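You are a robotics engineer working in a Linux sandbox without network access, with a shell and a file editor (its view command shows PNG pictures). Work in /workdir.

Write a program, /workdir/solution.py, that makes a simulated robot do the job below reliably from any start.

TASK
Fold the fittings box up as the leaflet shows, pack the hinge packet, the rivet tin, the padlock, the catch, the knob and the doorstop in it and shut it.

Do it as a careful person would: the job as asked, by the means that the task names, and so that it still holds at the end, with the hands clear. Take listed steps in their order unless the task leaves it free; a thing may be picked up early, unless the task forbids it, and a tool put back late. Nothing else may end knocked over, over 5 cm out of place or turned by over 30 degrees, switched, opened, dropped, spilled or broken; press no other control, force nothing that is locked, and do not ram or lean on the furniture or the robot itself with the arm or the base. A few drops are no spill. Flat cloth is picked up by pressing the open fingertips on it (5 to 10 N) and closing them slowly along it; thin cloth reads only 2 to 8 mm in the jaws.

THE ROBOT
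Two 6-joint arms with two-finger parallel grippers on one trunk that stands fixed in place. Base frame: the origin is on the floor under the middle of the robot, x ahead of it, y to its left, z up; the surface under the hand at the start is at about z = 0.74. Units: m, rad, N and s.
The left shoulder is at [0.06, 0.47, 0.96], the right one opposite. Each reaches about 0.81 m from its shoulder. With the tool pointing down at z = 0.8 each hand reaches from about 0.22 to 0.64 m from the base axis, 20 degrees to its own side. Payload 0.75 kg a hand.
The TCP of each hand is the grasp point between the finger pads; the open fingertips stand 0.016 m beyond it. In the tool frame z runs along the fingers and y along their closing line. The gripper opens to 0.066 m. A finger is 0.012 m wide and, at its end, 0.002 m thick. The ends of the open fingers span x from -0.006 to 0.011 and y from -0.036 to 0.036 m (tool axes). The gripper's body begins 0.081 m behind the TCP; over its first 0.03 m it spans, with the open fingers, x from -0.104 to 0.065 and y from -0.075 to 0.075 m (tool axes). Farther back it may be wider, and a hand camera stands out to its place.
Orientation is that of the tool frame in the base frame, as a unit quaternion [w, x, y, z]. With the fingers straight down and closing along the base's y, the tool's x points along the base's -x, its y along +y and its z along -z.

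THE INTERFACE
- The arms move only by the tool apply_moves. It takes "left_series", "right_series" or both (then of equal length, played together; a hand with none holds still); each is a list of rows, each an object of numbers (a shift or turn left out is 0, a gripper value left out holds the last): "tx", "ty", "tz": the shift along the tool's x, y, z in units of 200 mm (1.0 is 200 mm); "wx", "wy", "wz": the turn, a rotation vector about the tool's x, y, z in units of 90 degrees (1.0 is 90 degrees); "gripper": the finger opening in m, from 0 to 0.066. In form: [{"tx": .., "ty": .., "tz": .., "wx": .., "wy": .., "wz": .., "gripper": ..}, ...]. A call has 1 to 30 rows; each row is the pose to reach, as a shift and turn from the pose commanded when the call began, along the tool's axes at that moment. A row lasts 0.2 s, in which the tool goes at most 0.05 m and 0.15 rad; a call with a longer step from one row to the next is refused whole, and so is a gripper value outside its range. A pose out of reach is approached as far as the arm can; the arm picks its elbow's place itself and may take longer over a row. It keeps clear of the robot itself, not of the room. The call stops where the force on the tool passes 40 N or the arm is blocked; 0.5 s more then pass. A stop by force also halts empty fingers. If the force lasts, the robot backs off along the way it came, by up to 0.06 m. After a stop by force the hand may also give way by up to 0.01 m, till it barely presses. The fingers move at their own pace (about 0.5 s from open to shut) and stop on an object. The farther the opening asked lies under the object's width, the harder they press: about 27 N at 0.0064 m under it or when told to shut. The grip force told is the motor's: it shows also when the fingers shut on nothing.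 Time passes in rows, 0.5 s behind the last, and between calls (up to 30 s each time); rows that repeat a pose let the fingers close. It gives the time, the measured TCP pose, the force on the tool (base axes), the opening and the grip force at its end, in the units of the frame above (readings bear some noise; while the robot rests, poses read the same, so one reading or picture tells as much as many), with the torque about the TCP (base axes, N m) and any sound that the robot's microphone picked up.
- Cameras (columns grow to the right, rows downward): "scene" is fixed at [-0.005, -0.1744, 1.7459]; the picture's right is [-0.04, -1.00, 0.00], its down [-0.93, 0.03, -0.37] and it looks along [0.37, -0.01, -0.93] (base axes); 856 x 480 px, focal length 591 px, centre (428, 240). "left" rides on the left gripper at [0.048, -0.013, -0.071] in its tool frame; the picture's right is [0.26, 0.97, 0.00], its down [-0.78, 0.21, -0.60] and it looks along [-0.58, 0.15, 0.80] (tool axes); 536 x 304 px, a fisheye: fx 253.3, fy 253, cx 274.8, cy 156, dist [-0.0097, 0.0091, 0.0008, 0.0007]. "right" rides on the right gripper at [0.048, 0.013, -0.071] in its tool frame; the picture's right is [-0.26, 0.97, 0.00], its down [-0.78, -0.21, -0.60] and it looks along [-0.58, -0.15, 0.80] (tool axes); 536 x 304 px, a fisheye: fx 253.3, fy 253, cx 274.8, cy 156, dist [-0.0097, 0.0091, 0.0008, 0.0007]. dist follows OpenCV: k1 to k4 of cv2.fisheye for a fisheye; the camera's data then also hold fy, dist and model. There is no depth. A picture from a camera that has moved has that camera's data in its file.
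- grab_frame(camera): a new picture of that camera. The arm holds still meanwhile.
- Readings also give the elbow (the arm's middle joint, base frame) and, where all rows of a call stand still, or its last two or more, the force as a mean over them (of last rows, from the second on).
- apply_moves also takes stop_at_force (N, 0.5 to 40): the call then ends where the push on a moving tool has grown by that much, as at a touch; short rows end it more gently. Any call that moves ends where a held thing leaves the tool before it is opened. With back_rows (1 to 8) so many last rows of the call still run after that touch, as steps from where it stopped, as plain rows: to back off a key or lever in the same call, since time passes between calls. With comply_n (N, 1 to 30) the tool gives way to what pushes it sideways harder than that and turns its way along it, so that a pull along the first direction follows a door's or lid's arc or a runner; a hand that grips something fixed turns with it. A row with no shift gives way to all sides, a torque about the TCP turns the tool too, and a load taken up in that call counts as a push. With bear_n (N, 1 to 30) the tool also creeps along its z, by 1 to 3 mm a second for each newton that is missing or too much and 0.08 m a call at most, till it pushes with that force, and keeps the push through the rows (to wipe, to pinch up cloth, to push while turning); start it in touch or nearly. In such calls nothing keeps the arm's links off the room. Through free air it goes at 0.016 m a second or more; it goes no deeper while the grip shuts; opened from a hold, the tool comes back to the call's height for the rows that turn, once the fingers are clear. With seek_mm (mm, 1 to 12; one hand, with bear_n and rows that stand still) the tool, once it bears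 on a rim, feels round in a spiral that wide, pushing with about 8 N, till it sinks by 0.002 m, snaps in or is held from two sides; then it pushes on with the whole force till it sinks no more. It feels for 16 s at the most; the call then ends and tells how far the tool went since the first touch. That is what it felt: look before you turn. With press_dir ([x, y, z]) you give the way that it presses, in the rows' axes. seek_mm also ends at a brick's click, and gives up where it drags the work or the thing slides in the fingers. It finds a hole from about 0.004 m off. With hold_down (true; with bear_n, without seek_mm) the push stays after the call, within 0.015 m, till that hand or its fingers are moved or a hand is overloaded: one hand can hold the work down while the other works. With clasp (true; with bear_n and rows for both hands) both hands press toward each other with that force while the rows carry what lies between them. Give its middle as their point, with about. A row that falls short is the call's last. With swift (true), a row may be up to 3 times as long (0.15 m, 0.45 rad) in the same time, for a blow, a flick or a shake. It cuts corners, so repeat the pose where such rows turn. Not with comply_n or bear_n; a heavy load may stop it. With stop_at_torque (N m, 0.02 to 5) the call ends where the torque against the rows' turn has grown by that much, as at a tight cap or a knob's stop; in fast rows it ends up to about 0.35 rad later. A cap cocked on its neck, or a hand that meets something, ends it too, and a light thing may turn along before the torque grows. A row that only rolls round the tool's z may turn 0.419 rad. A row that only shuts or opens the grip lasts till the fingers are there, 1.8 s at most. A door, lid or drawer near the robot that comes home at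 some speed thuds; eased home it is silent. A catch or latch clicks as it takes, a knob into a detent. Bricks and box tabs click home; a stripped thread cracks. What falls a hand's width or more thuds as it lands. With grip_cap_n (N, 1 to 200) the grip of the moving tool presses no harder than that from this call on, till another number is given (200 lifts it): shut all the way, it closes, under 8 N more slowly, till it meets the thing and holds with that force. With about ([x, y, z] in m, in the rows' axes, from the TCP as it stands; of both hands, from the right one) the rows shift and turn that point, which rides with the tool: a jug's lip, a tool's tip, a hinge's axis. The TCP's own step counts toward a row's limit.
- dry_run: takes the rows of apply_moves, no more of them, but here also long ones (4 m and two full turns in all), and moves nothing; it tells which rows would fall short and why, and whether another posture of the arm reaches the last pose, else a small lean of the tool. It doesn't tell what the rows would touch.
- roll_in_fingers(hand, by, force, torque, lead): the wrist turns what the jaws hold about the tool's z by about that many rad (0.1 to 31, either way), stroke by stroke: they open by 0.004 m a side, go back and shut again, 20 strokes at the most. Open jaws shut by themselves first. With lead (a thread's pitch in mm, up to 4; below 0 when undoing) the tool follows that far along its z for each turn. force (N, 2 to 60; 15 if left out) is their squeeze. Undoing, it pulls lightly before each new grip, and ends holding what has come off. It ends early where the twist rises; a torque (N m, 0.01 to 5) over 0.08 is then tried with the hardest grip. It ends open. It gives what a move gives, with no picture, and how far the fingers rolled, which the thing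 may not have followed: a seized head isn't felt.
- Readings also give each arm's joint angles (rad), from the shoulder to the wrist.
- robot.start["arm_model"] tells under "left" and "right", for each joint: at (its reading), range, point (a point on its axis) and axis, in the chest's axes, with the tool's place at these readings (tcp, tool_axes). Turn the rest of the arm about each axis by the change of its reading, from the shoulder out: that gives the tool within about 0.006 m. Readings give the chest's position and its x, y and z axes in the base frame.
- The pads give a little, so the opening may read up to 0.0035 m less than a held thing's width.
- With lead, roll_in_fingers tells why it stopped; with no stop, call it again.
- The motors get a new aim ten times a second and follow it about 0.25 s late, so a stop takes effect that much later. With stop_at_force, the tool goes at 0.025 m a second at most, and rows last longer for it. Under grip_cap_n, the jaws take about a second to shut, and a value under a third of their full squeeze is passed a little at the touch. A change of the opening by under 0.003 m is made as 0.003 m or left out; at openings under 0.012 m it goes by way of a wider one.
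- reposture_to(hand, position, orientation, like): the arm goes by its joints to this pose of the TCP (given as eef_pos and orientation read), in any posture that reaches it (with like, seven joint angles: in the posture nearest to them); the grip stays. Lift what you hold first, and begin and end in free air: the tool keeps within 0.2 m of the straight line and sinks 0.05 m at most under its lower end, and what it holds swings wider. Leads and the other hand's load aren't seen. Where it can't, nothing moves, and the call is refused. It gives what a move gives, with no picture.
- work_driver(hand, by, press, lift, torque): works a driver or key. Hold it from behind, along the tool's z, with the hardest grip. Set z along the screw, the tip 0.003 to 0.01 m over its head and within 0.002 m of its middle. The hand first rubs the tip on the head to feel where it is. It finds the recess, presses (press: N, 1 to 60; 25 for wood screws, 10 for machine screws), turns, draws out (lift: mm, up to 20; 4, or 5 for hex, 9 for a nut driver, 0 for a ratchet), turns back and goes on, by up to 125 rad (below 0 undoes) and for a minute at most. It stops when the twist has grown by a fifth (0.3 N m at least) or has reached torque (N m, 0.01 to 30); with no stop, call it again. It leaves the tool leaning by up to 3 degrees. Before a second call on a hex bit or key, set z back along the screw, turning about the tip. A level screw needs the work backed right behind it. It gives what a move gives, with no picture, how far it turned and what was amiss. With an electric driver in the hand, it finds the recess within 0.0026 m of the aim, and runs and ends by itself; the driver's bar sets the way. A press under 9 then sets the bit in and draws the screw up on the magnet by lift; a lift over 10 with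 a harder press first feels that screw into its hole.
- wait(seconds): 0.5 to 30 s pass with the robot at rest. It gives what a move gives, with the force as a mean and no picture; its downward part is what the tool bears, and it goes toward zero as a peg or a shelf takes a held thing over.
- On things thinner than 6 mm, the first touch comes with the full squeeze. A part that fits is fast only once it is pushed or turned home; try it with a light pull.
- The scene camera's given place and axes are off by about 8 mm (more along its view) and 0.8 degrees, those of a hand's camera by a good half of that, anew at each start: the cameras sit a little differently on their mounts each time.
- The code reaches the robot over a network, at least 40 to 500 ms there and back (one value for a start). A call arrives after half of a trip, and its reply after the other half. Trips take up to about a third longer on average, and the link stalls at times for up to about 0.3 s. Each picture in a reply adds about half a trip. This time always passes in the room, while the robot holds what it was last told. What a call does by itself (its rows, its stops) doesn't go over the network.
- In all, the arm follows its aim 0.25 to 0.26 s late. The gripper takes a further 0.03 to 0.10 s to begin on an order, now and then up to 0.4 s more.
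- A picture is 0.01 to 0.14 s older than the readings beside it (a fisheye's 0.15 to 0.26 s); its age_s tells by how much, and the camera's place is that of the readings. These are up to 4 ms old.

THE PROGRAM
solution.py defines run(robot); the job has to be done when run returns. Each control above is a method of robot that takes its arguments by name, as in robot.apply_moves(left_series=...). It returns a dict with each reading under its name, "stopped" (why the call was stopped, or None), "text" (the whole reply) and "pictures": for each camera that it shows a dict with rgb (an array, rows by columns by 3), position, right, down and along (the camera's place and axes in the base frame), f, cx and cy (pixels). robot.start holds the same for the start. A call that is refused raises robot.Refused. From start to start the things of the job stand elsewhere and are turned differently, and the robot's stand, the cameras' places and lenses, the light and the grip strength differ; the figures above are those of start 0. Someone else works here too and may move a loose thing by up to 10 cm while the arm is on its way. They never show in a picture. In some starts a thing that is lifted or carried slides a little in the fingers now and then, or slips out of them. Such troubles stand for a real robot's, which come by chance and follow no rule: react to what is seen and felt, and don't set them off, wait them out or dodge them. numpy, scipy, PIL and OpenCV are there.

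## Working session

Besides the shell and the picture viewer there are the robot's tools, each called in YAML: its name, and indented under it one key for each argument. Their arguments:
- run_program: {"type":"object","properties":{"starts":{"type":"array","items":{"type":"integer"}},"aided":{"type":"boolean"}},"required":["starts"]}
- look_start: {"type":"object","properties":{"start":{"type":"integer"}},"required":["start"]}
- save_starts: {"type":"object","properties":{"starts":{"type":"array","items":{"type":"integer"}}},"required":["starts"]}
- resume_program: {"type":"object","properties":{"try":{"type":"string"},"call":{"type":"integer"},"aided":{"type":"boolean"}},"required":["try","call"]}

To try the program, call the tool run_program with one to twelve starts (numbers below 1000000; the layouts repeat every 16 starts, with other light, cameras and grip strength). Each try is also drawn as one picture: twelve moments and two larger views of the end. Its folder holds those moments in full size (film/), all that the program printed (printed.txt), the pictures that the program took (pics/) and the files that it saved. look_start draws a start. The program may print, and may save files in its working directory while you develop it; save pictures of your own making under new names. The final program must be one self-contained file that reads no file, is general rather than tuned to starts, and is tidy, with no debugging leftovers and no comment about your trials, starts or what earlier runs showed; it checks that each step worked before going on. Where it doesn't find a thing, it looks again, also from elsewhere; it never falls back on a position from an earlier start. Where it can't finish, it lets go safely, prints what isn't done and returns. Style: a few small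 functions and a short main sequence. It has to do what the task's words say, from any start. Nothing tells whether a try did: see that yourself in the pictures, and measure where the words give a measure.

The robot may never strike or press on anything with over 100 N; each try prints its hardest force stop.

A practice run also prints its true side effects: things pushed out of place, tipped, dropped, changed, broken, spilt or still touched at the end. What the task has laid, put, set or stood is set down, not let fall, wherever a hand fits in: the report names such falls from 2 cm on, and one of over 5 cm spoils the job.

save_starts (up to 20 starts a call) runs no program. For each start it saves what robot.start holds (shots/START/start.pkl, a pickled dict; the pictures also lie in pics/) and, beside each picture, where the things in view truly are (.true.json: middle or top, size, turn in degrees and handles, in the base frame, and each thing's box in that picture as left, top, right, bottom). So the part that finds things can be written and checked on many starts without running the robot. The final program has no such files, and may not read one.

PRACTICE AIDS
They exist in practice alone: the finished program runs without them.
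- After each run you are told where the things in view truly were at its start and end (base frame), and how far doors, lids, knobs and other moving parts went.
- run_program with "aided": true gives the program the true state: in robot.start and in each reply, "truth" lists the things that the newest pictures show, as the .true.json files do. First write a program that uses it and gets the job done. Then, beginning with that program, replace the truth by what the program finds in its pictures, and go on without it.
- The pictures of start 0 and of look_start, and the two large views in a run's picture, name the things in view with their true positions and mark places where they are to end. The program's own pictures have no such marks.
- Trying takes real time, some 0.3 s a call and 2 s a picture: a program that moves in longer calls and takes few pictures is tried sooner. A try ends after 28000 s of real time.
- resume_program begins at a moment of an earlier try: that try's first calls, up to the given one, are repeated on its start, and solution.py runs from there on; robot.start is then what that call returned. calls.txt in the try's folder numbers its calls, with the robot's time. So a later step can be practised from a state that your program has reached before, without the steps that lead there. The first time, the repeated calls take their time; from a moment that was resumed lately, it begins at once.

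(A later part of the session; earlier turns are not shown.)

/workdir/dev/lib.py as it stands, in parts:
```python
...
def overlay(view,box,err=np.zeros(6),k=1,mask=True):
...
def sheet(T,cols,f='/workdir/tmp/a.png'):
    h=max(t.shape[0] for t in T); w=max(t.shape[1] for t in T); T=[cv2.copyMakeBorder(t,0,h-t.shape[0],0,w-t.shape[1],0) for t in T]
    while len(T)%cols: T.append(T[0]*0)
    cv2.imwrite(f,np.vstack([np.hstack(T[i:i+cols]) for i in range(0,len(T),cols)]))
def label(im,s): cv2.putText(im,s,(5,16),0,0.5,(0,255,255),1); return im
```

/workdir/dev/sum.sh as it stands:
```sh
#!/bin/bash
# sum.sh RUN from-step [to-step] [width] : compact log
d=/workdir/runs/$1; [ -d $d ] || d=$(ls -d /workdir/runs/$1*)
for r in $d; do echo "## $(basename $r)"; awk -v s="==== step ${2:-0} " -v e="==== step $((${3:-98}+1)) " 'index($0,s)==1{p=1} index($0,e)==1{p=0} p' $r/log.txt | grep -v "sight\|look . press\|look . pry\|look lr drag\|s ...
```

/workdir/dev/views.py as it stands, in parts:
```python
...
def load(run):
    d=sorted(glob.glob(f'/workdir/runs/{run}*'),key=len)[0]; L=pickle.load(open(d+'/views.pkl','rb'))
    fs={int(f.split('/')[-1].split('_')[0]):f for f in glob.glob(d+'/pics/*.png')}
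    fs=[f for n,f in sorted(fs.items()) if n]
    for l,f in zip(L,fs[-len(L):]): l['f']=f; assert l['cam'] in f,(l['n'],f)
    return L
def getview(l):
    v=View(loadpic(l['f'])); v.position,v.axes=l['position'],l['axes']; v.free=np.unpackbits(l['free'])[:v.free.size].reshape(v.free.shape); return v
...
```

```bash
cd /workdir && for s in 44 43 45; do dev/sum.sh 082_start$s 7 7 220 | grep -v "item\|!!" | sed -n '/lift_lid/,/crease_back/p' | head -8;  dev/sum.sh 082_start$s 7 7 220 | grep "lr fold_ear" | head -4; done; for s in 0 3 6 8; do dev/sum.sh 080_start$s 7 8 220 | grep "lr fold_ear\|lift"; done; python3 dev/views.py 082_start37 "572,573,578,582,587,588,594,598,599" 3
```

```text
615 t1117 look r lift_lid 0.43 [382 7 -1] [-4.1 -4. -0.9] P=69/64 nw=89/98
619 t1129 state lifted [390 6 1] L=47 P=51 nw=98 l[-1 69 58]e[2 0 0]w40F[ 0 1 18] r[ -13 -156 192]e[ -5 -10 1]w2F[ -9 -13 -1]
625 t1134 look lr lift_lid 0.35 [395 3 1] [ 6.8 -0.9 0.7] B=20/-0 L=-1/16 P=77/65 nw=89/98
631 t1152 state raised [388 4 0] L=71 P=65 nw=98 l[-1 72 57]e[ 1 1 -1]w40F[-2 4 19] r[ -1 -80 159]e[-8 -6 -8]w40F[ -8 -10 2]
636 t1161 look lr crease_back 0.16 [399 -6 -1] [11. -7.5 -0.8] B=1/-0 L=-0/38 nw=90/98
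598 t1082 look lr fold_ear 0.46 [383 11 -1] [-2.9 0.4 0.1] nbe=87/87
610 t1110 look lr fold_ear 0.44 [384 11 -1] [-2.1 -0.3 -0.8] fbe=87/86 nw=89/98
541 t1109 look r lift_lid 0.41 [381 8 2] [ 1.3 -9.5 0.3] P=69/63
545 t1122 state lifted [380 17 2] L=12 P=54 nw=100 l[ 3 60 58]e[-1 1 0]w40F[ 0 0 18] r[ 6 -157 190]e[ 0 -1 -1]w2F[ -8 -12 -1]
551 t1127 look lr lift_lid 0.44 [385 15 2] [ 4.7 -0.6 -0.2] B=21/-0 L=-2/-0
555 t1144 state raised [378 23 1] L=9 P=62 nw=99 l[ 1 55 53]e[-3 2 -5]w40F[ 1 -1 14] r[ 7 -82 167]e[ 0 -1 -1]w40F[-10 -9 1]
560 t1153 look lr crease_back 0.49 [381 20 1] [ 3.2 -2.6 -0.2] B=39/-0 L=-1/0
538 t1103 look lr fold_ear 0.43 [384 13 2] [ 3.9 -3.7 0.2] fbe=91/91
567 t978 look r lift_lid 0.44 [385 1 -2] [-3.9 -0.7 0.9] P=64/61
571 t989 state lifted [392 -2 -2] L=36 P=53 nw=97 l[-5 74 58]e[2 1 0]w40F[ 1 2 20] r[ -5 -154 192]e[ -2 -10 1]w2F[ -9 -12 0]
577 t993 look lr lift_lid 0.37 [390 3 -2] [0.5 6.1 1. ] B=24/-0 L=-5/12 P=67/62
583 t1010 state raised [389 -2 -3] L=37 P=62 nw=97 l[-5 72 58]e[0 0 0]w40F[ 1 1 19] r[ -4 -74 164]e[-7 -6 -4]w40F[-7 -6 2]
588 t1018 look lr crease_back 0.42 [387 2 -4] [-1.6 2.6 -0.5] B=33/-0 L=14/17
550 t947 look lr fold_ear 0.46 [385 4 -2] [-3.7 2.4 0.7] nbe=87/87
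562 t972 look lr fold_ear 0.43 [386 4 -2] [-2.6 2. 1. ] fbe=88/87
646 t1095 look lr fold_ear 0.47 [386 11 -1] [ 0.9 -1.3 0.4] nbe=85/85
658 t1121 look lr fold_ear 0.47 [386 10 0] [ 1.4 -1.4 0.5] fbe=91/91
663 t1128 look r lift_lid 0.39 [386 8 -1] [ 1.3 -3.1 -0.1] P=69/64
667 t1139 state lifted [385 11 -1] L=14 P=51 nw=97 l[ 0 64 57]e[-1 0 -1]w40F19 r[ 2 -149 188]e[-3 1 -3]w2F15
673 t1144 look lr lift_lid 0.49 [387 10 -1] [ 2.4 -0.7 0.3] B=22/-0 L=-1/-0
507 t877 look lr fold_ear 0.44 [390 8 -1] [-3. -0.4 -0.8] nbe=72/72
517 t896 look lr fold_ear 0.44 [389 8 -1] [-3.7 0.1 0.1] nbe=89/89
527 t920 look lr fold_ear 0.42 [390 7 -1] [-3.1 -1.4 -0.6] fbe=90/90
530 t925 look r lift_lid 0.37 [385 -1 0] [-8. -8.6 -0.3] P=73/63
534 t936 state lifted [393 7 0] L=12 P=56 nw=98 l[-1 67 59]e[1 1 1]w40F19 r[ -4 -159 190]e[ 0 -4 0]w2F14
540 t941 look lr lift_lid 0.44 [390 8 -1] [-1.9 0.6 -0.1] B=21/-0 L=-3/-0
660 t1178 look lr fold_ear 0.41 [385 9 0] [-7.2 1.1 -0.2] nbe=83/84
672 t1203 look lr fold_ear 0.40 [385 7 0] [-6.8 -0.8 0.2] fbe=91/90
675 t1208 look r lift_lid 0.34 [382 1 0] [-10.5 -7.3 0.1] P=73/62
679 t1219 state lifted [392 8 -1] L=12 P=55 nw=98 l[-7 65 57]e[ 0 0 -1]w40F16 r[ -2 -157 189]e[ 2 -2 -2]w2F13
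685 t1224 look lr lift_lid 0.44 [386 9 -1] [-5.4 2.1 0.5] B=22/-0 L=-4/-0
537 t978 look lr fold_ear 0.43 [386 10 -1] [-1.8 -3.1 -0.7] nbe=86/86
548 t1004 look lr fold_ear 0.41 [387 10 -1] [-1.1 -3.4 -0.6] fbe=91/91
551 t1009 look r lift_lid 0.40 [386 6 -1] [-1.6 -7.1 -0.7] P=69/64
555 t1020 state lifted [388 12 0] L=12 P=53 nw=98 l[-1 64 58]e[0 1 0]w40F18 r[ 1 -154 190]e[ 0 -1 -1]w2F13
561 t1025 look lr lift_lid 0.43 [388 11 -1] [ 1.2 -1.4 -1. ] B=22/-0 L=-3/-0
```

View /workdir/tmp/a.png

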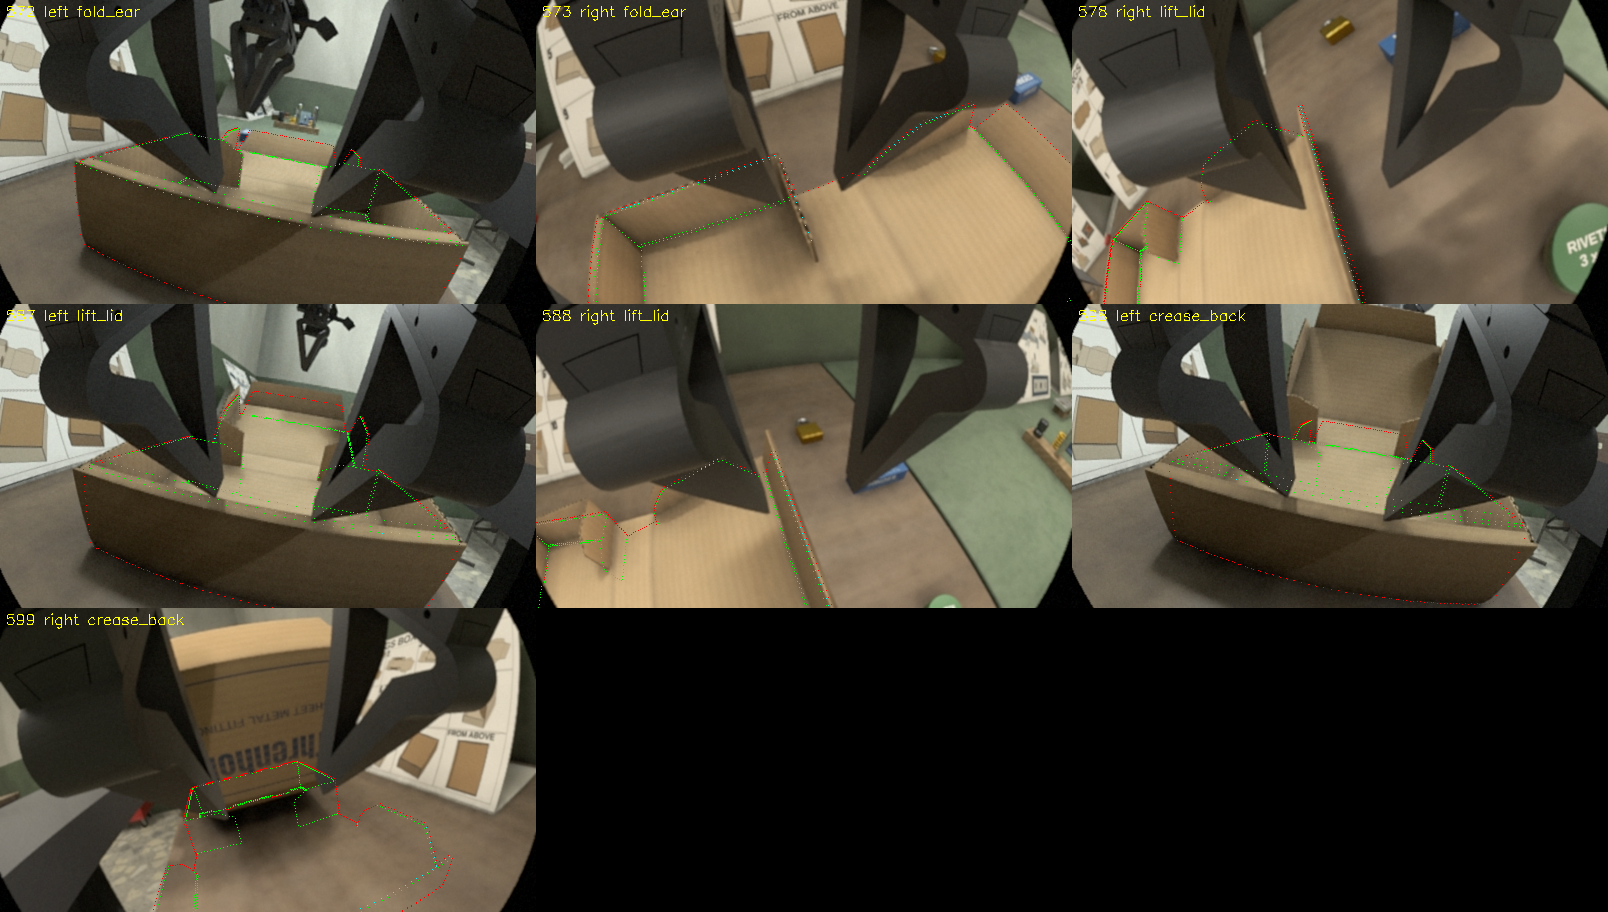

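```bash
cd /workdir/dev && cat > t4.py <<'EOF'
from views import *
L=load('082_start37'); T=[]
for l in L:
    if 573<l['n']<616:
        t=l['truth']; print(l['n'],l['cam'],l['caller'],[round(t[k]['now'],1) for k in ('back wall','lid','left back ear','right back ear','left side','right side')],np.round(np.array(t['fittings box']['centre'])*1000,1), np.round(np.array(t['back wall']['centre'])*1000,1))
        if l['n']>606: T.append(label(overlay(getview(l),None,mask=False,k=1.5),str(l['n'])))
sheet(T,2)
EOF
python3 t4.py
```

```text
578 right lift_lid [-0.0, -0.0, 89.6, 89.2, 88.9, 88.9] [391.  13. 741.] [389. -87. 742.]
583 scene lift_lid [-0.0, 47.0, 89.6, 89.2, 88.9, 88.9] [395.   8. 753.] [389. -87. 742.]
587 left lift_lid [-0.0, 16.5, 89.6, 89.2, 88.9, 88.9] [393.   6. 754.] [389. -87. 742.]
588 right lift_lid [-0.0, 16.5, 89.6, 89.2, 88.9, 88.9] [393.   6. 754.] [389. -87. 742.]
595 scene raise_lid [-0.0, 68.8, 89.6, 89.2, 88.9, 88.9] [393.   5. 762.] [389. -87. 742.]
598 left crease_back [-0.0, 37.3, 89.6, 89.2, 88.9, 89.0] [394.   4. 765.] [389. -87. 742.]
599 right crease_back [-0.0, 37.3, 89.6, 89.2, 88.9, 89.0] [394.   4. 765.] [389. -87. 742.]
606 scene review [7.1, 29.4, 89.3, 88.9, 88.9, 88.9] [392.  -2. 741.] [ 393. -102.  745.]
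608 left review [7.1, 29.4, 89.3, 88.9, 88.9, 88.9] [392.  -2. 741.] [ 393. -102.  745.]
610 left review [7.1, 29.4, 89.3, 88.9, 88.9, 88.9] [392.  -2. 741.] [ 393. -102.  745.]
613 right review [7.1, 29.4, 89.3, 88.9, 88.9, 88.9] [392.  -2. 741.] [ 393. -102.  745.]
615 right review [7.1, 29.4, 89.3, 88.9, 88.9, 88.9] [392.  -2. 741.] [ 393. -102.  745.]
```

View /workdir/tmp/a.png

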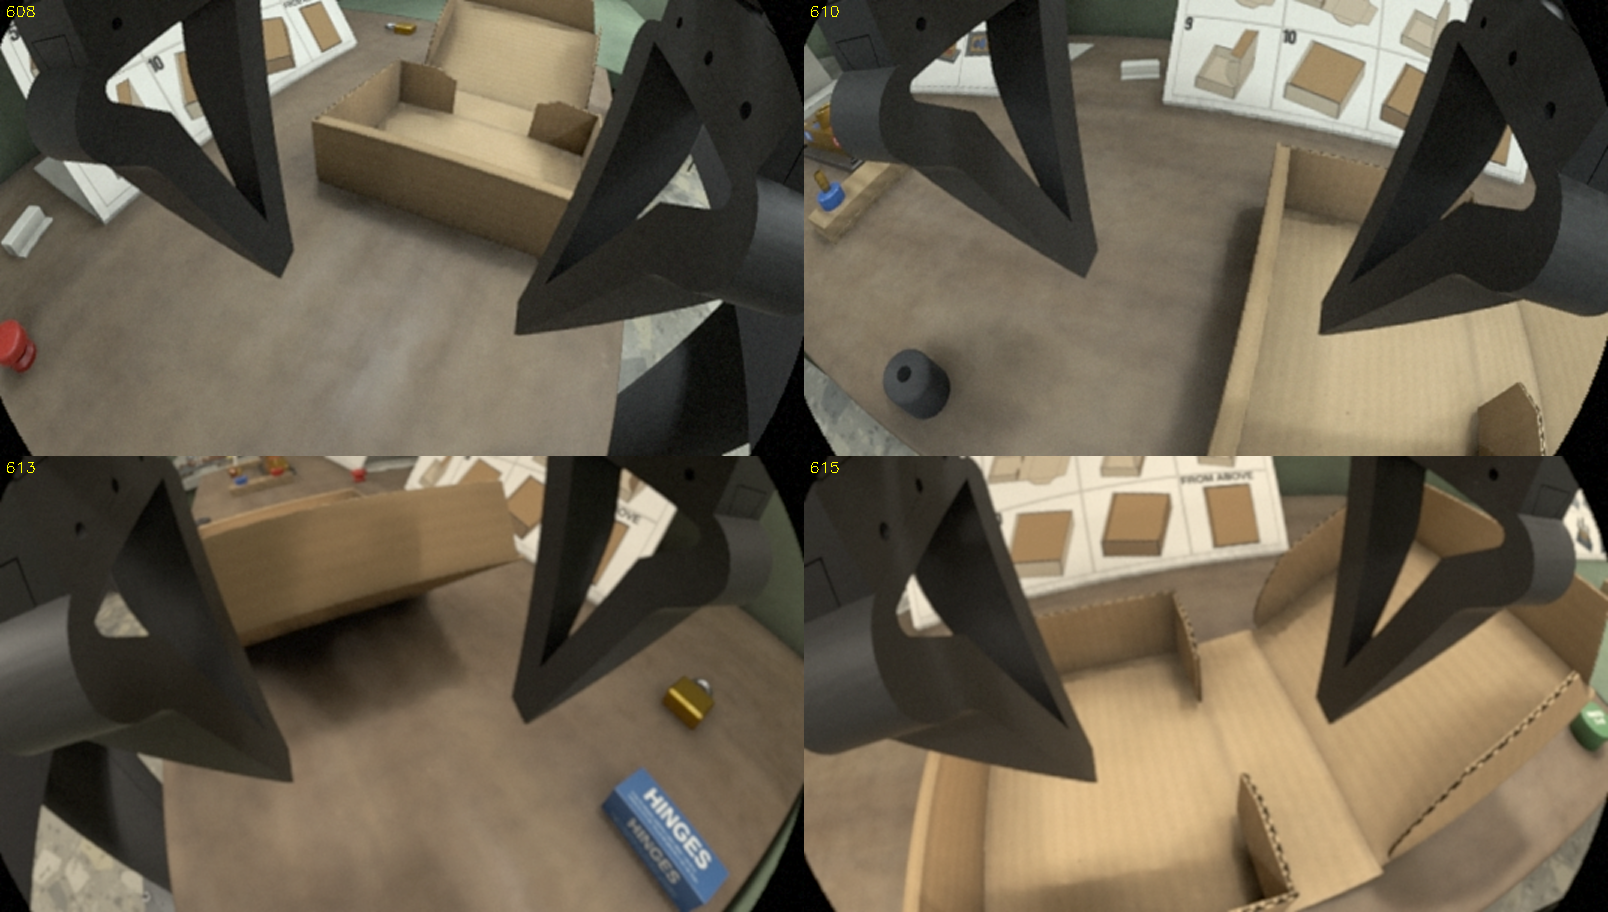

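```bash
cd /workdir && dev/sum.sh 082_start44 7 7 220 | grep -v "item" | sed -n '1,26p'; sed -n '600,620p' runs/082_start44/calls.txt | cut -c1-200; ls runs/082_start44 | head -30
```

```text
## 082_start44
==== step 7 call 488 t876 cpu44 20:52 the back ears and the back wall
540 t959 look r fold_ear 0.46 [381 2 2] [-4.5 -0.2 0.6] nbe=-15/-13
 !! 542 right hand out of reach, approached as far as the arm can: row 23 (row 23: joint 6 at its end (1 is at the shoulder); short by 0.002 m and 0.07 rad)
542 t966 FAILED a pose was out of reach ['fold_back:1766', 'fold_ear:1484', 'move:841', 'play:826'] l[-3 66 58]e[0 0 0]w39F[ 0 1 15] r[-75 -28 25]e[0 0 0]w12F[ 1 -3 2]
552 t988 look S review 0.55 [355 22 -3] [-1.5 -1.3 -0.3] nbe=55/77 nw=89/98
561 t1011 look S inspect 0.45 [353 24 -3] [-3.1 0.6 -0.4] nbe=76/77
591 t1066 look r fold_ear 0.49 [383 12 -1] [-3.6 0.7 -0.7] nbe=76/76
594 t1078 state bent [386 11 -1] P=65 nbe=147 l[-1 63 58]e[ 1 -1 0]w40F[ 1 0 17] r[-74 -24 23]e[5 1 0]w12F[-1 -8 2]
598 t1082 look lr fold_ear 0.46 [383 11 -1] [-2.9 0.4 0.1] nbe=87/87
603 t1091 look r fold_ear 0.48 [385 13 0] [-0.8 2. 0.7] fbe=0/-0 nw=89/98
606 t1105 state bent [386 11 -1] P=65 fbe=146 l[-1 63 58]e[ 1 -1 0]w40F[ 1 0 17] r[ 71 -28 19]e[-6 -6 -4]w12F[-13 -12 3]
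610 t1110 look lr fold_ear 0.44 [384 11 -1] [-2.1 -0.3 -0.8] fbe=87/86 nw=89/98
615 t1117 look r lift_lid 0.43 [382 7 -1] [-4.1 -4. -0.9] P=69/64 nw=89/98
619 t1129 state lifted [390 6 1] L=47 P=51 nw=98 l[-1 69 58]e[2 0 0]w40F[ 0 1 18] r[ -13 -156 192]e[ -5 -10 1]w2F[ -9 -13 -1]
625 t1134 look lr lift_lid 0.35 [395 3 1] [ 6.8 -0.9 0.7] B=20/-0 L=-1/16 P=77/65 nw=89/98
631 t1152 state raised [388 4 0] L=71 P=65 nw=98 l[-1 72 57]e[ 1 1 -1]w40F[-2 4 19] r[ -1 -80 159]e[-8 -6 -8]w40F[ -8 -10 2]
636 t1161 look lr crease_back 0.16 [399 -6 -1] [11. -7.5 -0.8] B=1/-0 L=-0/38 nw=90/98
636 t1161 FAILED the box is not where it was expected ['fold_back:1767', 'crease_back:1643', 'look:1002'] l[-1 74 57]e[ 2 1 -1]w40F[ 0 3 18] r[ -5 -264 119]e[-15 -6 -2]w40F[10 3 -5]
643 t1179 look S review 0.50 [383 0 0] [-0.9 0.4 -0.6] B=3/9 L=42/32 P=57/65 nw=89/98
652 t1207 look S inspect 0.49 [382 0 1] [-2.4 -0.2 -0.4] B=8/9 L=32/32 P=63/65
665 t1247 look r fold_ear 0.38 [381 -1 0] [-2.8 -0.8 -0.9] B=4/9 nbe=87/87 nw=89/98
 !! 667 right hand out of reach, approached as far as the arm can: row 10 (row 10: joint 6 at its end (1 is at the shoulder); short by 0.007 m and 0.14 rad)
667 t1252 FAILED a pose was out of reach ['fold_back:1766', 'fold_ear:1484', 'move:841', 'play:826'] l[-2 65 57]e[0 0 0]w40F[ 0 1 17] r[-76 -25 26]e[0 0 0]w12F[ 2 -4 4]
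677 t1274 look S review 0.53 [355 17 -6] [-1.4 3. -0.9] nbe=55/88 nw=89/98
686 t1299 look S inspect 0.46 [353 14 -5] [-2.7 0.4 -0.5] nbe=16/88
600 1089.3 s apply_moves
601 1090.2 s apply_moves
602 1091.2 s apply_moves
603 1091.5 s grab_frame
604 1093.5 s apply_moves
605 1098.5 s apply_moves
606 1105.2 s wait
607 1105.5 s grab_frame
608 1109.5 s apply_moves
609 1109.7 s grab_frame
610 1110.1 s grab_frame
611 1114.1 s apply_moves
612 1115.0 s apply_moves
613 1116.1 s apply_moves
614 1117.1 s apply_moves
615 1117.4 s grab_frame
616 1118.7 s apply_moves
617 1120.5 s apply_moves
618 1123.9 s apply_moves
619 1128.6 s wait
620 1128.9 s grab_frame
calls.txt
ck0.pkl
ck1.pkl
ck2.pkl
ck3.pkl
ck4.pkl
ck5.pkl
ck6.pkl
ck7.pkl
film
film.png
log.txt
pics
printed.txt
solution.py
views.pkl
```

```bash
cd /workdir && for r in 082_start43 082_start45 082_start37 080_start0 080_start1 080_start2 080_start3 080_start6 080_start8; do echo "# $r"; dev/sum.sh $r 7 8 220 | grep "state bent\|lifted\|raised" | sed -E 's/ l\[[^r]*r\[/ r[/'; done
```

```text
# 082_start43
534 t1099 state bent [380 17 2] P=63 fbe=154 nw=100 r[ 81 -26 27]e[1 1 4]w12F[-13 -12 4]
545 t1122 state lifted [380 17 2] L=12 P=54 nw=100 r[ 6 -157 190]e[ 0 -1 -1]w2F[ -8 -12 -1]
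555 t1144 state raised [378 23 1] L=9 P=62 nw=99 r[ 7 -82 167]e[ 0 -1 -1]w40F[-10 -9 1]
# 082_start45
546 t944 state bent [389 2 -3] P=61 nbe=146 r[-76 -25 25]e[ 3 -1 1]w12F[-1 -8 2]
558 t968 state bent [389 2 -3] P=61 fbe=148 r[ 73 -23 21]e[-3 -3 -3]w11F[-12 -10 4]
571 t989 state lifted [392 -2 -2] L=36 P=53 nw=97 r[ -5 -154 192]e[ -2 -10 1]w2F[ -9 -12 0]
583 t1010 state raised [389 -2 -3] L=37 P=62 nw=97 r[ -4 -74 164]e[-7 -6 -4]w40F[-7 -6 2]
# 082_start37
545 t912 state bent [390 13 -2] P=60 nbe=150 r[-77 -30 28]e[3 1 4]w11F[5 0 4]
557 t937 state bent [390 13 -1] P=60 fbe=145 r[ 72 -41 20]e[-5 -8 -4]w11F[-10 -10 4]
569 t956 state bent [391 13 -1] P=60 fbe=150 r[ 73 -34 20]e[-4 -2 -3]w11F[-13 -11 4]
582 t977 state lifted [395 8 1] L=47 P=54 nw=97 r[ -14 -167 192]e[ -3 -10 1]w2F[ -9 -12 0]
594 t998 state raised [393 5 0] L=69 P=61 nw=97 r[-15 -87 159]e[-9 -7 -8]w40F[-8 -9 1]
# 080_start0
642 t1091 state bent [385 12 -1] P=64 nbe=145 r[-70 -29 24]e[2 0 0]w12F9
654 t1117 state bent [385 11 -1] P=64 fbe=155 r[ 80 -22 29]e[3 3 6]w12F11
667 t1139 state lifted [385 11 -1] L=14 P=51 nw=97 r[ 2 -149 188]e[-3 1 -3]w2F15
678 t1158 state raised [385 12 0] L=9 P=60 nw=97 r[ 1 -75 166]e[ 1 -1 -1]w40F13
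# 080_start1
478 t869 state bent [387 26 -1] P=60 nbe=143 r[-68 -37 26]e[ 2 -1 2]w11F8
490 t895 state bent [387 26 -1] P=60 fbe=137 r[ 73 -42 19]e[-6 -9 -5]w12F15
503 t918 state lifted [392 22 2] L=44 P=56 nw=98 r[ -11 -170 193]e[ -1 -15 3]w3F15
516 t942 state raised [390 96 -1] L=22 P=61 nw=98 r[ -18 -128 160]e[-6 -6 -7]w40F12
# 080_start2
584 t1055 state bent [386 8 -1] P=62 nbe=145 r[-72 -27 24]e[1 2 1]w12F5
596 t1081 state bent [386 8 -1] P=62 fbe=155 r[ 79 -21 28]e[4 3 5]w12F18
607 t1102 state lifted [386 8 -1] L=12 P=54 nw=98 r[ 5 -156 191]e[ 1 -3 0]w2F13
619 t1124 state raised [385 9 0] B=82 L=10 P=62 nw=98 r[ 1 -80 168]e[ 2 -2 1]w40F12
# 080_start3
503 t873 state bent [393 8 0] P=63 nbe=151 r[-77 -15 43]e[ 1 13 19]w12F19
513 t892 state bent [393 8 -1] P=63 nbe=147 r[-77 -25 26]e[2 1 2]w11F8
523 t916 state bent [393 8 0] P=63 fbe=152 r[ 73 -25 24]e[3 1 1]w12F8
534 t936 state lifted [393 7 0] L=12 P=56 nw=98 r[ -4 -159 190]e[ 0 -4 0]w2F14
545 t955 state raised [392 8 0] L=9 P=63 nw=97 r[-10 -75 169]e[-3 0 2]w40F10
# 080_start6
656 t1174 state bent [392 8 0] P=62 nbe=143 r[-77 -28 22]e[ 3 -1 -1]w12F6
668 t1199 state bent [392 8 0] P=62 fbe=153 r[ 71 -22 28]e[3 2 5]w12F15
679 t1219 state lifted [392 8 -1] L=12 P=55 nw=98 r[ -2 -157 189]e[ 2 -2 -2]w2F13
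691 t1240 state raised [391 8 -1] L=9 P=62 nw=98 r[ -6 -74 167]e[ 2 -1 0]w40F11
# 080_start8
533 t974 state bent [388 13 0] P=64 nbe=146 r[-74 -28 24]e[2 2 0]w12F6
544 t1000 state bent [388 13 0] P=64 fbe=154 r[ 76 -26 28]e[3 2 4]w12F9
555 t1020 state lifted [388 12 0] L=12 P=53 nw=98 r[ 1 -154 190]e[ 0 -1 -1]w2F13
568 t1042 state raised [387 13 0] L=9 P=62 nw=98 r[ -2 -75 167]e[-1 1 0]w40F10
```

```bash
cd /workdir && wc -l src/*.py && cat src/a_geom.py src/b_box.py
```

```text
   70 src/a_geom.py
  147 src/b_box.py
  163 src/c_view.py
  155 src/d_arm.py
  211 src/e_find.py
  154 src/f_rig.py
  192 src/g_job.py
  153 src/h_carry.py
  316 src/i_fold.py
  132 src/j_lid.py
  126 src/k_main.py
 1819 total
"""Folds the fittings box, packs the six fittings in it and shuts it.

Lengths are in mm, forces in N and angles in degrees (joint angles in rad). The box's own frame has its origin on
the bench under the middle of its base, u toward the far side wall and v toward the front wall.
"""
import re
from collections import namedtuple
from itertools import cycle, product

import cv2
import numpy as np
from numpy.linalg import norm
from scipy.optimize import least_squares
from scipy.spatial import cKDTree
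from scipy.spatial.transform import Rotation

BENCH = 740.0


class Failed(Exception):
    """A step could not be done."""


# ---------------------------------------------------------------- geometry

def vec(*values):
    return np.array(values, float)


UP = vec(0, 0, 1)


def unit(v):
    return v / (norm(v, axis=-1, keepdims=True) + 1e-12)


def ramp(x, start, end):
    return np.clip((x - start) / (end - start), 0, 1)


def rotation(vector):
    return cv2.Rodrigues(np.asarray(vector, float))[0]


def rotation_vector(R):
    return Rotation.from_matrix(R).as_rotvec()


def about(axis, radians):
    R, j, k = np.eye(3), (axis + 1) % 3, (axis + 2) % 3
    R[j, j] = R[k, k] = np.cos(radians)
    R[k, j], R[j, k] = np.sin(radians), -np.sin(radians)
    return R


def yawed(degrees):
    return about(2, np.radians(degrees))


def tool(azimuth, lean):
    """Tool axes with the fingers leaning from straight down toward the azimuth and closing across it."""
    return yawed(azimuth) @ about(1, -np.radians(lean)) @ np.diag([-1., 1, -1])


def inside(polygon, points):
    x, y, a, b = points[:, :1], points[:, 1:2], polygon, np.roll(polygon, -1, 0)
    slope = (b[:, 0] - a[:, 0]) / (b[:, 1] - a[:, 1] + 1e-9)
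    return (((a[:, 1] > y) != (b[:, 1] > y)) & (x < a[:, 0] + (y - a[:, 1]) * slope)).sum(1) % 2 == 1


# ---------------------------------------------------------------- the box

Panel = namedtuple('Panel', 'parent hinge axis outline')
SKIN = 1.5  # half the card's thickness; the hinges lie half way through it


def mirrored(points, su=1, sv=1):
    return np.array(points, float)[::su * sv] * (su, sv)


def symmetric(*half):
    return np.vstack([half, mirrored(half, -1)])


def make_panels():
    """The blank's panels, each after its parent, with counter-clockwise outlines."""
    panels = {
        'base': Panel(None, (0, 0), (1, 0), symmetric((96.4, -74.1), (96.4, 74.1))),
        'front': Panel('base', (0, 74.1), (1, 0), symmetric((97.7, 74.1), (97.7, 125.2))),
        'top': Panel('front', (0, 125.2), (1, 0), symmetric((93.7, 125.2), (93.7, 131.9))),
        'inner': Panel('top', (0, 131.9), (1, 0),
                       symmetric((93.7, 131.9), (90.8, 180), (71, 180), (69, 183), (38, 183), (36, 180))),
        'back': Panel('base', (0, -74.1), (-1, 0), symmetric((96.3, -125), (96.3, -74.1))),
        'lid': Panel('back', (0, -125), (-1, 0), symmetric((92.3, -263.3), (92.3, -125))),
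        'flap': Panel('lid', (0, -263.3), (-1, 0), symmetric((75.7, -306.1), (87.7, -263.3)))}
    side = [(96.4, -70.7), (147.8, -70.7), (147.8, 70.7), (96.4, 70.7)]
    ear = [(99.4, 70.7), (145.9, 70.7), (145.9, 110), (136, 129.7), (99.4, 129.7)]
    wing = [(92.3, -131), (92.3, -257), (135.5, -241), (135.5, -178), (121, -152.5), (112, -142.5), (101, -134)]
    for s, name in ((1, 'far'), (-1, 'near')):
        panels[name + ' side'] = Panel('base', (96.4 * s, 0), (0, -s), mirrored(side, s))
        panels[name + ' front ear'] = Panel(name + ' side', (0, 70.7), (1, 0), mirrored(ear, s))
        panels[name + ' back ear'] = Panel(name + ' side', (0, -70.7), (-1, 0), mirrored(ear, s, -1))
        panels[name + ' wing'] = Panel('lid', (92.3 * s, 0), (0, -s), mirrored(wing, s))
    return panels


PANELS = make_panels()
INDEX = {name: i for i, name in enumerate(PANELS)}
SLOTS = [mirrored([(35, 65.2), (35, 69.7), (71, 69.7), (71, 65.2)], s) for s in (1, -1)]


def sample_borders(step=4):
    """Points on the panels' borders: place, direction, panel, and the hinge there (0 at a cut edge)."""
    rows = []
    for i, outline in [*enumerate(p.outline for p in PANELS.values()), *((0, slot) for slot in SLOTS)]:
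        for a, b in zip(outline, np.roll(outline, -1, 0)):
            n, t = int(norm(b - a) / step), unit(b - a)
            points = a + np.outer((np.arange(n) + 0.5) / max(n, 1), b - a)
            hinge = np.zeros(n)
            for k, other in enumerate(PANELS.values()):
                hinge[inside(other.outline, points + 0.3 * vec(t[1], -t[0])) & (k != i)] = max(i, k)
            rows += [(*p, 0, *t, 0, i, h) for p, h in zip(points, hinge) if n > 1]
    rows = np.array(rows)
    return rows[:, :3], rows[:, 3:6], rows[:, 6].astype(int), rows[:, 7].astype(int)


BORDER, BORDER_DIR, BORDER_PANEL, BORDER_HINGE = sample_borders()
RIM, OUTLINE, FLUTES = range(3)  # edges in a picture: a face ends, the card ends, or its cut edge is in view
GRID = vec(*product(range(-145, 150, 10), range(-303, 190, 10), [0]))
FACE_PANEL, FACE = zip(*((i, point) for i, p in enumerate(PANELS.values()) for point in GRID[inside(p.outline, GRID)]))


def hinges_of(scan):
    """The hinges that a scan names. Those that move together share one key."""
    return [str(name) for key in scan for name in np.atleast_1d(key)]


class Box:
    """Where the box lies, and how far each of its hinges is bent."""

    def __init__(self, x, y, yaw=0, angles=None):
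        self.place, self.angles = vec(x, y, yaw), dict(angles or {})

    @property
    def axes(self):
        return yawed(self.place[2])

    def point(self, p):
        return vec(*self.place[:2], BENCH) + np.asarray(p, float) @ self.axes.T

    def local(self, p):
        return (p - vec(*self.place[:2], BENCH)) @ self.axes

    def angle(self, name):
        return self.angles.get(name, 0) if isinstance(name, str) else [*map(self.angle, name)]

    def bent(self, angles):
        return Box(*self.place, {**self.angles, **angles})

    def variants(self, scan):
        """The box at each combination of the angles to try for some hinges."""
        options = [[*angles] or [self.angle(key)] for key, angles in scan.items()]
        return [self.bent(dict(zip(hinges_of(scan), np.hstack([[], *angles])))) for angles in product(*options)]

    def frames(self):
        """Each panel's axes and origin in the box's frame."""
        R, t = [np.eye(3)], [UP * SKIN]
        for name, panel in list(PANELS.items())[1:]:
            turn = rotation(vec(*panel.axis, 0) * np.radians(self.angle(name)))
            hinge, k = vec(*panel.hinge, 0), INDEX[panel.parent]
            R.append(R[k] @ turn)
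            t.append(t[k] + R[k] @ (hinge - turn @ hinge))
        return np.array(R), np.array(t)

    def on(self, panel, p, angles):
        """Where a point of the flat blank gets to with its panel at these angles, and that panel's axes."""
        R, t = self.bent(angles).frames()
        return R[INDEX[panel]] @ vec(*p) + t[INDEX[panel]], R[INDEX[panel]]

    def carry(self, panels, points):
        R, t = self.frames()
        return self.point(np.einsum('nij,nj->ni', R[panels], points) + t[panels])

    def faces(self):
        return self.carry([*FACE_PANEL], vec(*FACE))

    def surface(self):
        return np.vstack([self.carry(BORDER_PANEL, BORDER), self.faces()])

    def edges(self, eye):
        """The border points that an eye sees: their numbers, their places on the panels, and their kinds."""
        R, t = self.frames()
        eye = self.local(eye)
        eyes = np.einsum('kji,kj->ki', R, eye - t)
        sight = unit(eyes[BORDER_PANEL] - BORDER)
        outward = np.cross(BORDER_DIR, UP)
        away = unit(np.cross(BORDER_DIR, sight)) * np.sign(sight[:, 2:])
        sharp = np.abs([90] + [self.angle(name) for name in list(PANELS)[1:]])[BORDER_HINGE] > 35
        facing = (outward * sight).sum(1) * (BORDER_HINGE == 0) * (R[BORDER_PANEL, 2, 2] < 0.97)
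        width = facing / norm(eyes[BORDER_PANEL] - BORDER, axis=1) * 2 * SKIN
        found = []
        for kind, shown, face, probe in ((RIM, sharp & (abs(sight[:, 2]) > 0.12), np.sign(sight[:, 2]), -outward),
                                         (OUTLINE, sharp, np.sign(away[:, 2]), away),
                                         (FLUTES, width > 0.009, 0 * width, outward)):
            ids = np.flatnonzero(shown)
            places, panel = BORDER[ids] + np.outer(face[ids] * SKIN, UP), BORDER_PANEL[ids]
            probes = np.einsum('nij,nj->ni', R[panel], places + probe[ids]) + t[panel]
            clear = np.ones(len(ids), bool)
            for k, other in enumerate(PANELS.values()):
                p, level = (probes - t[k]) @ R[k], SKIN * np.sign(eyes[k, 2])
                behind = (p[:, 2] - level) * np.sign(level) < -0.5
                hits = p + (eyes[k] - p) * ((level - p[:, 2]) / (eyes[k, 2] - p[:, 2] + 1e-9))[:, None]
                backdrop = (kind == OUTLINE) & (abs(p[:, 2]) < abs(eyes[k, 2]))
                test = np.flatnonzero(clear & (panel != k) & (behind | backdrop))
                clear[test[inside(other.outline, hits[test])]] = False
            found.append((ids[clear], places[clear], np.full(clear.sum(), kind)))
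        return [np.concatenate(part) for part in zip(*found)]
```

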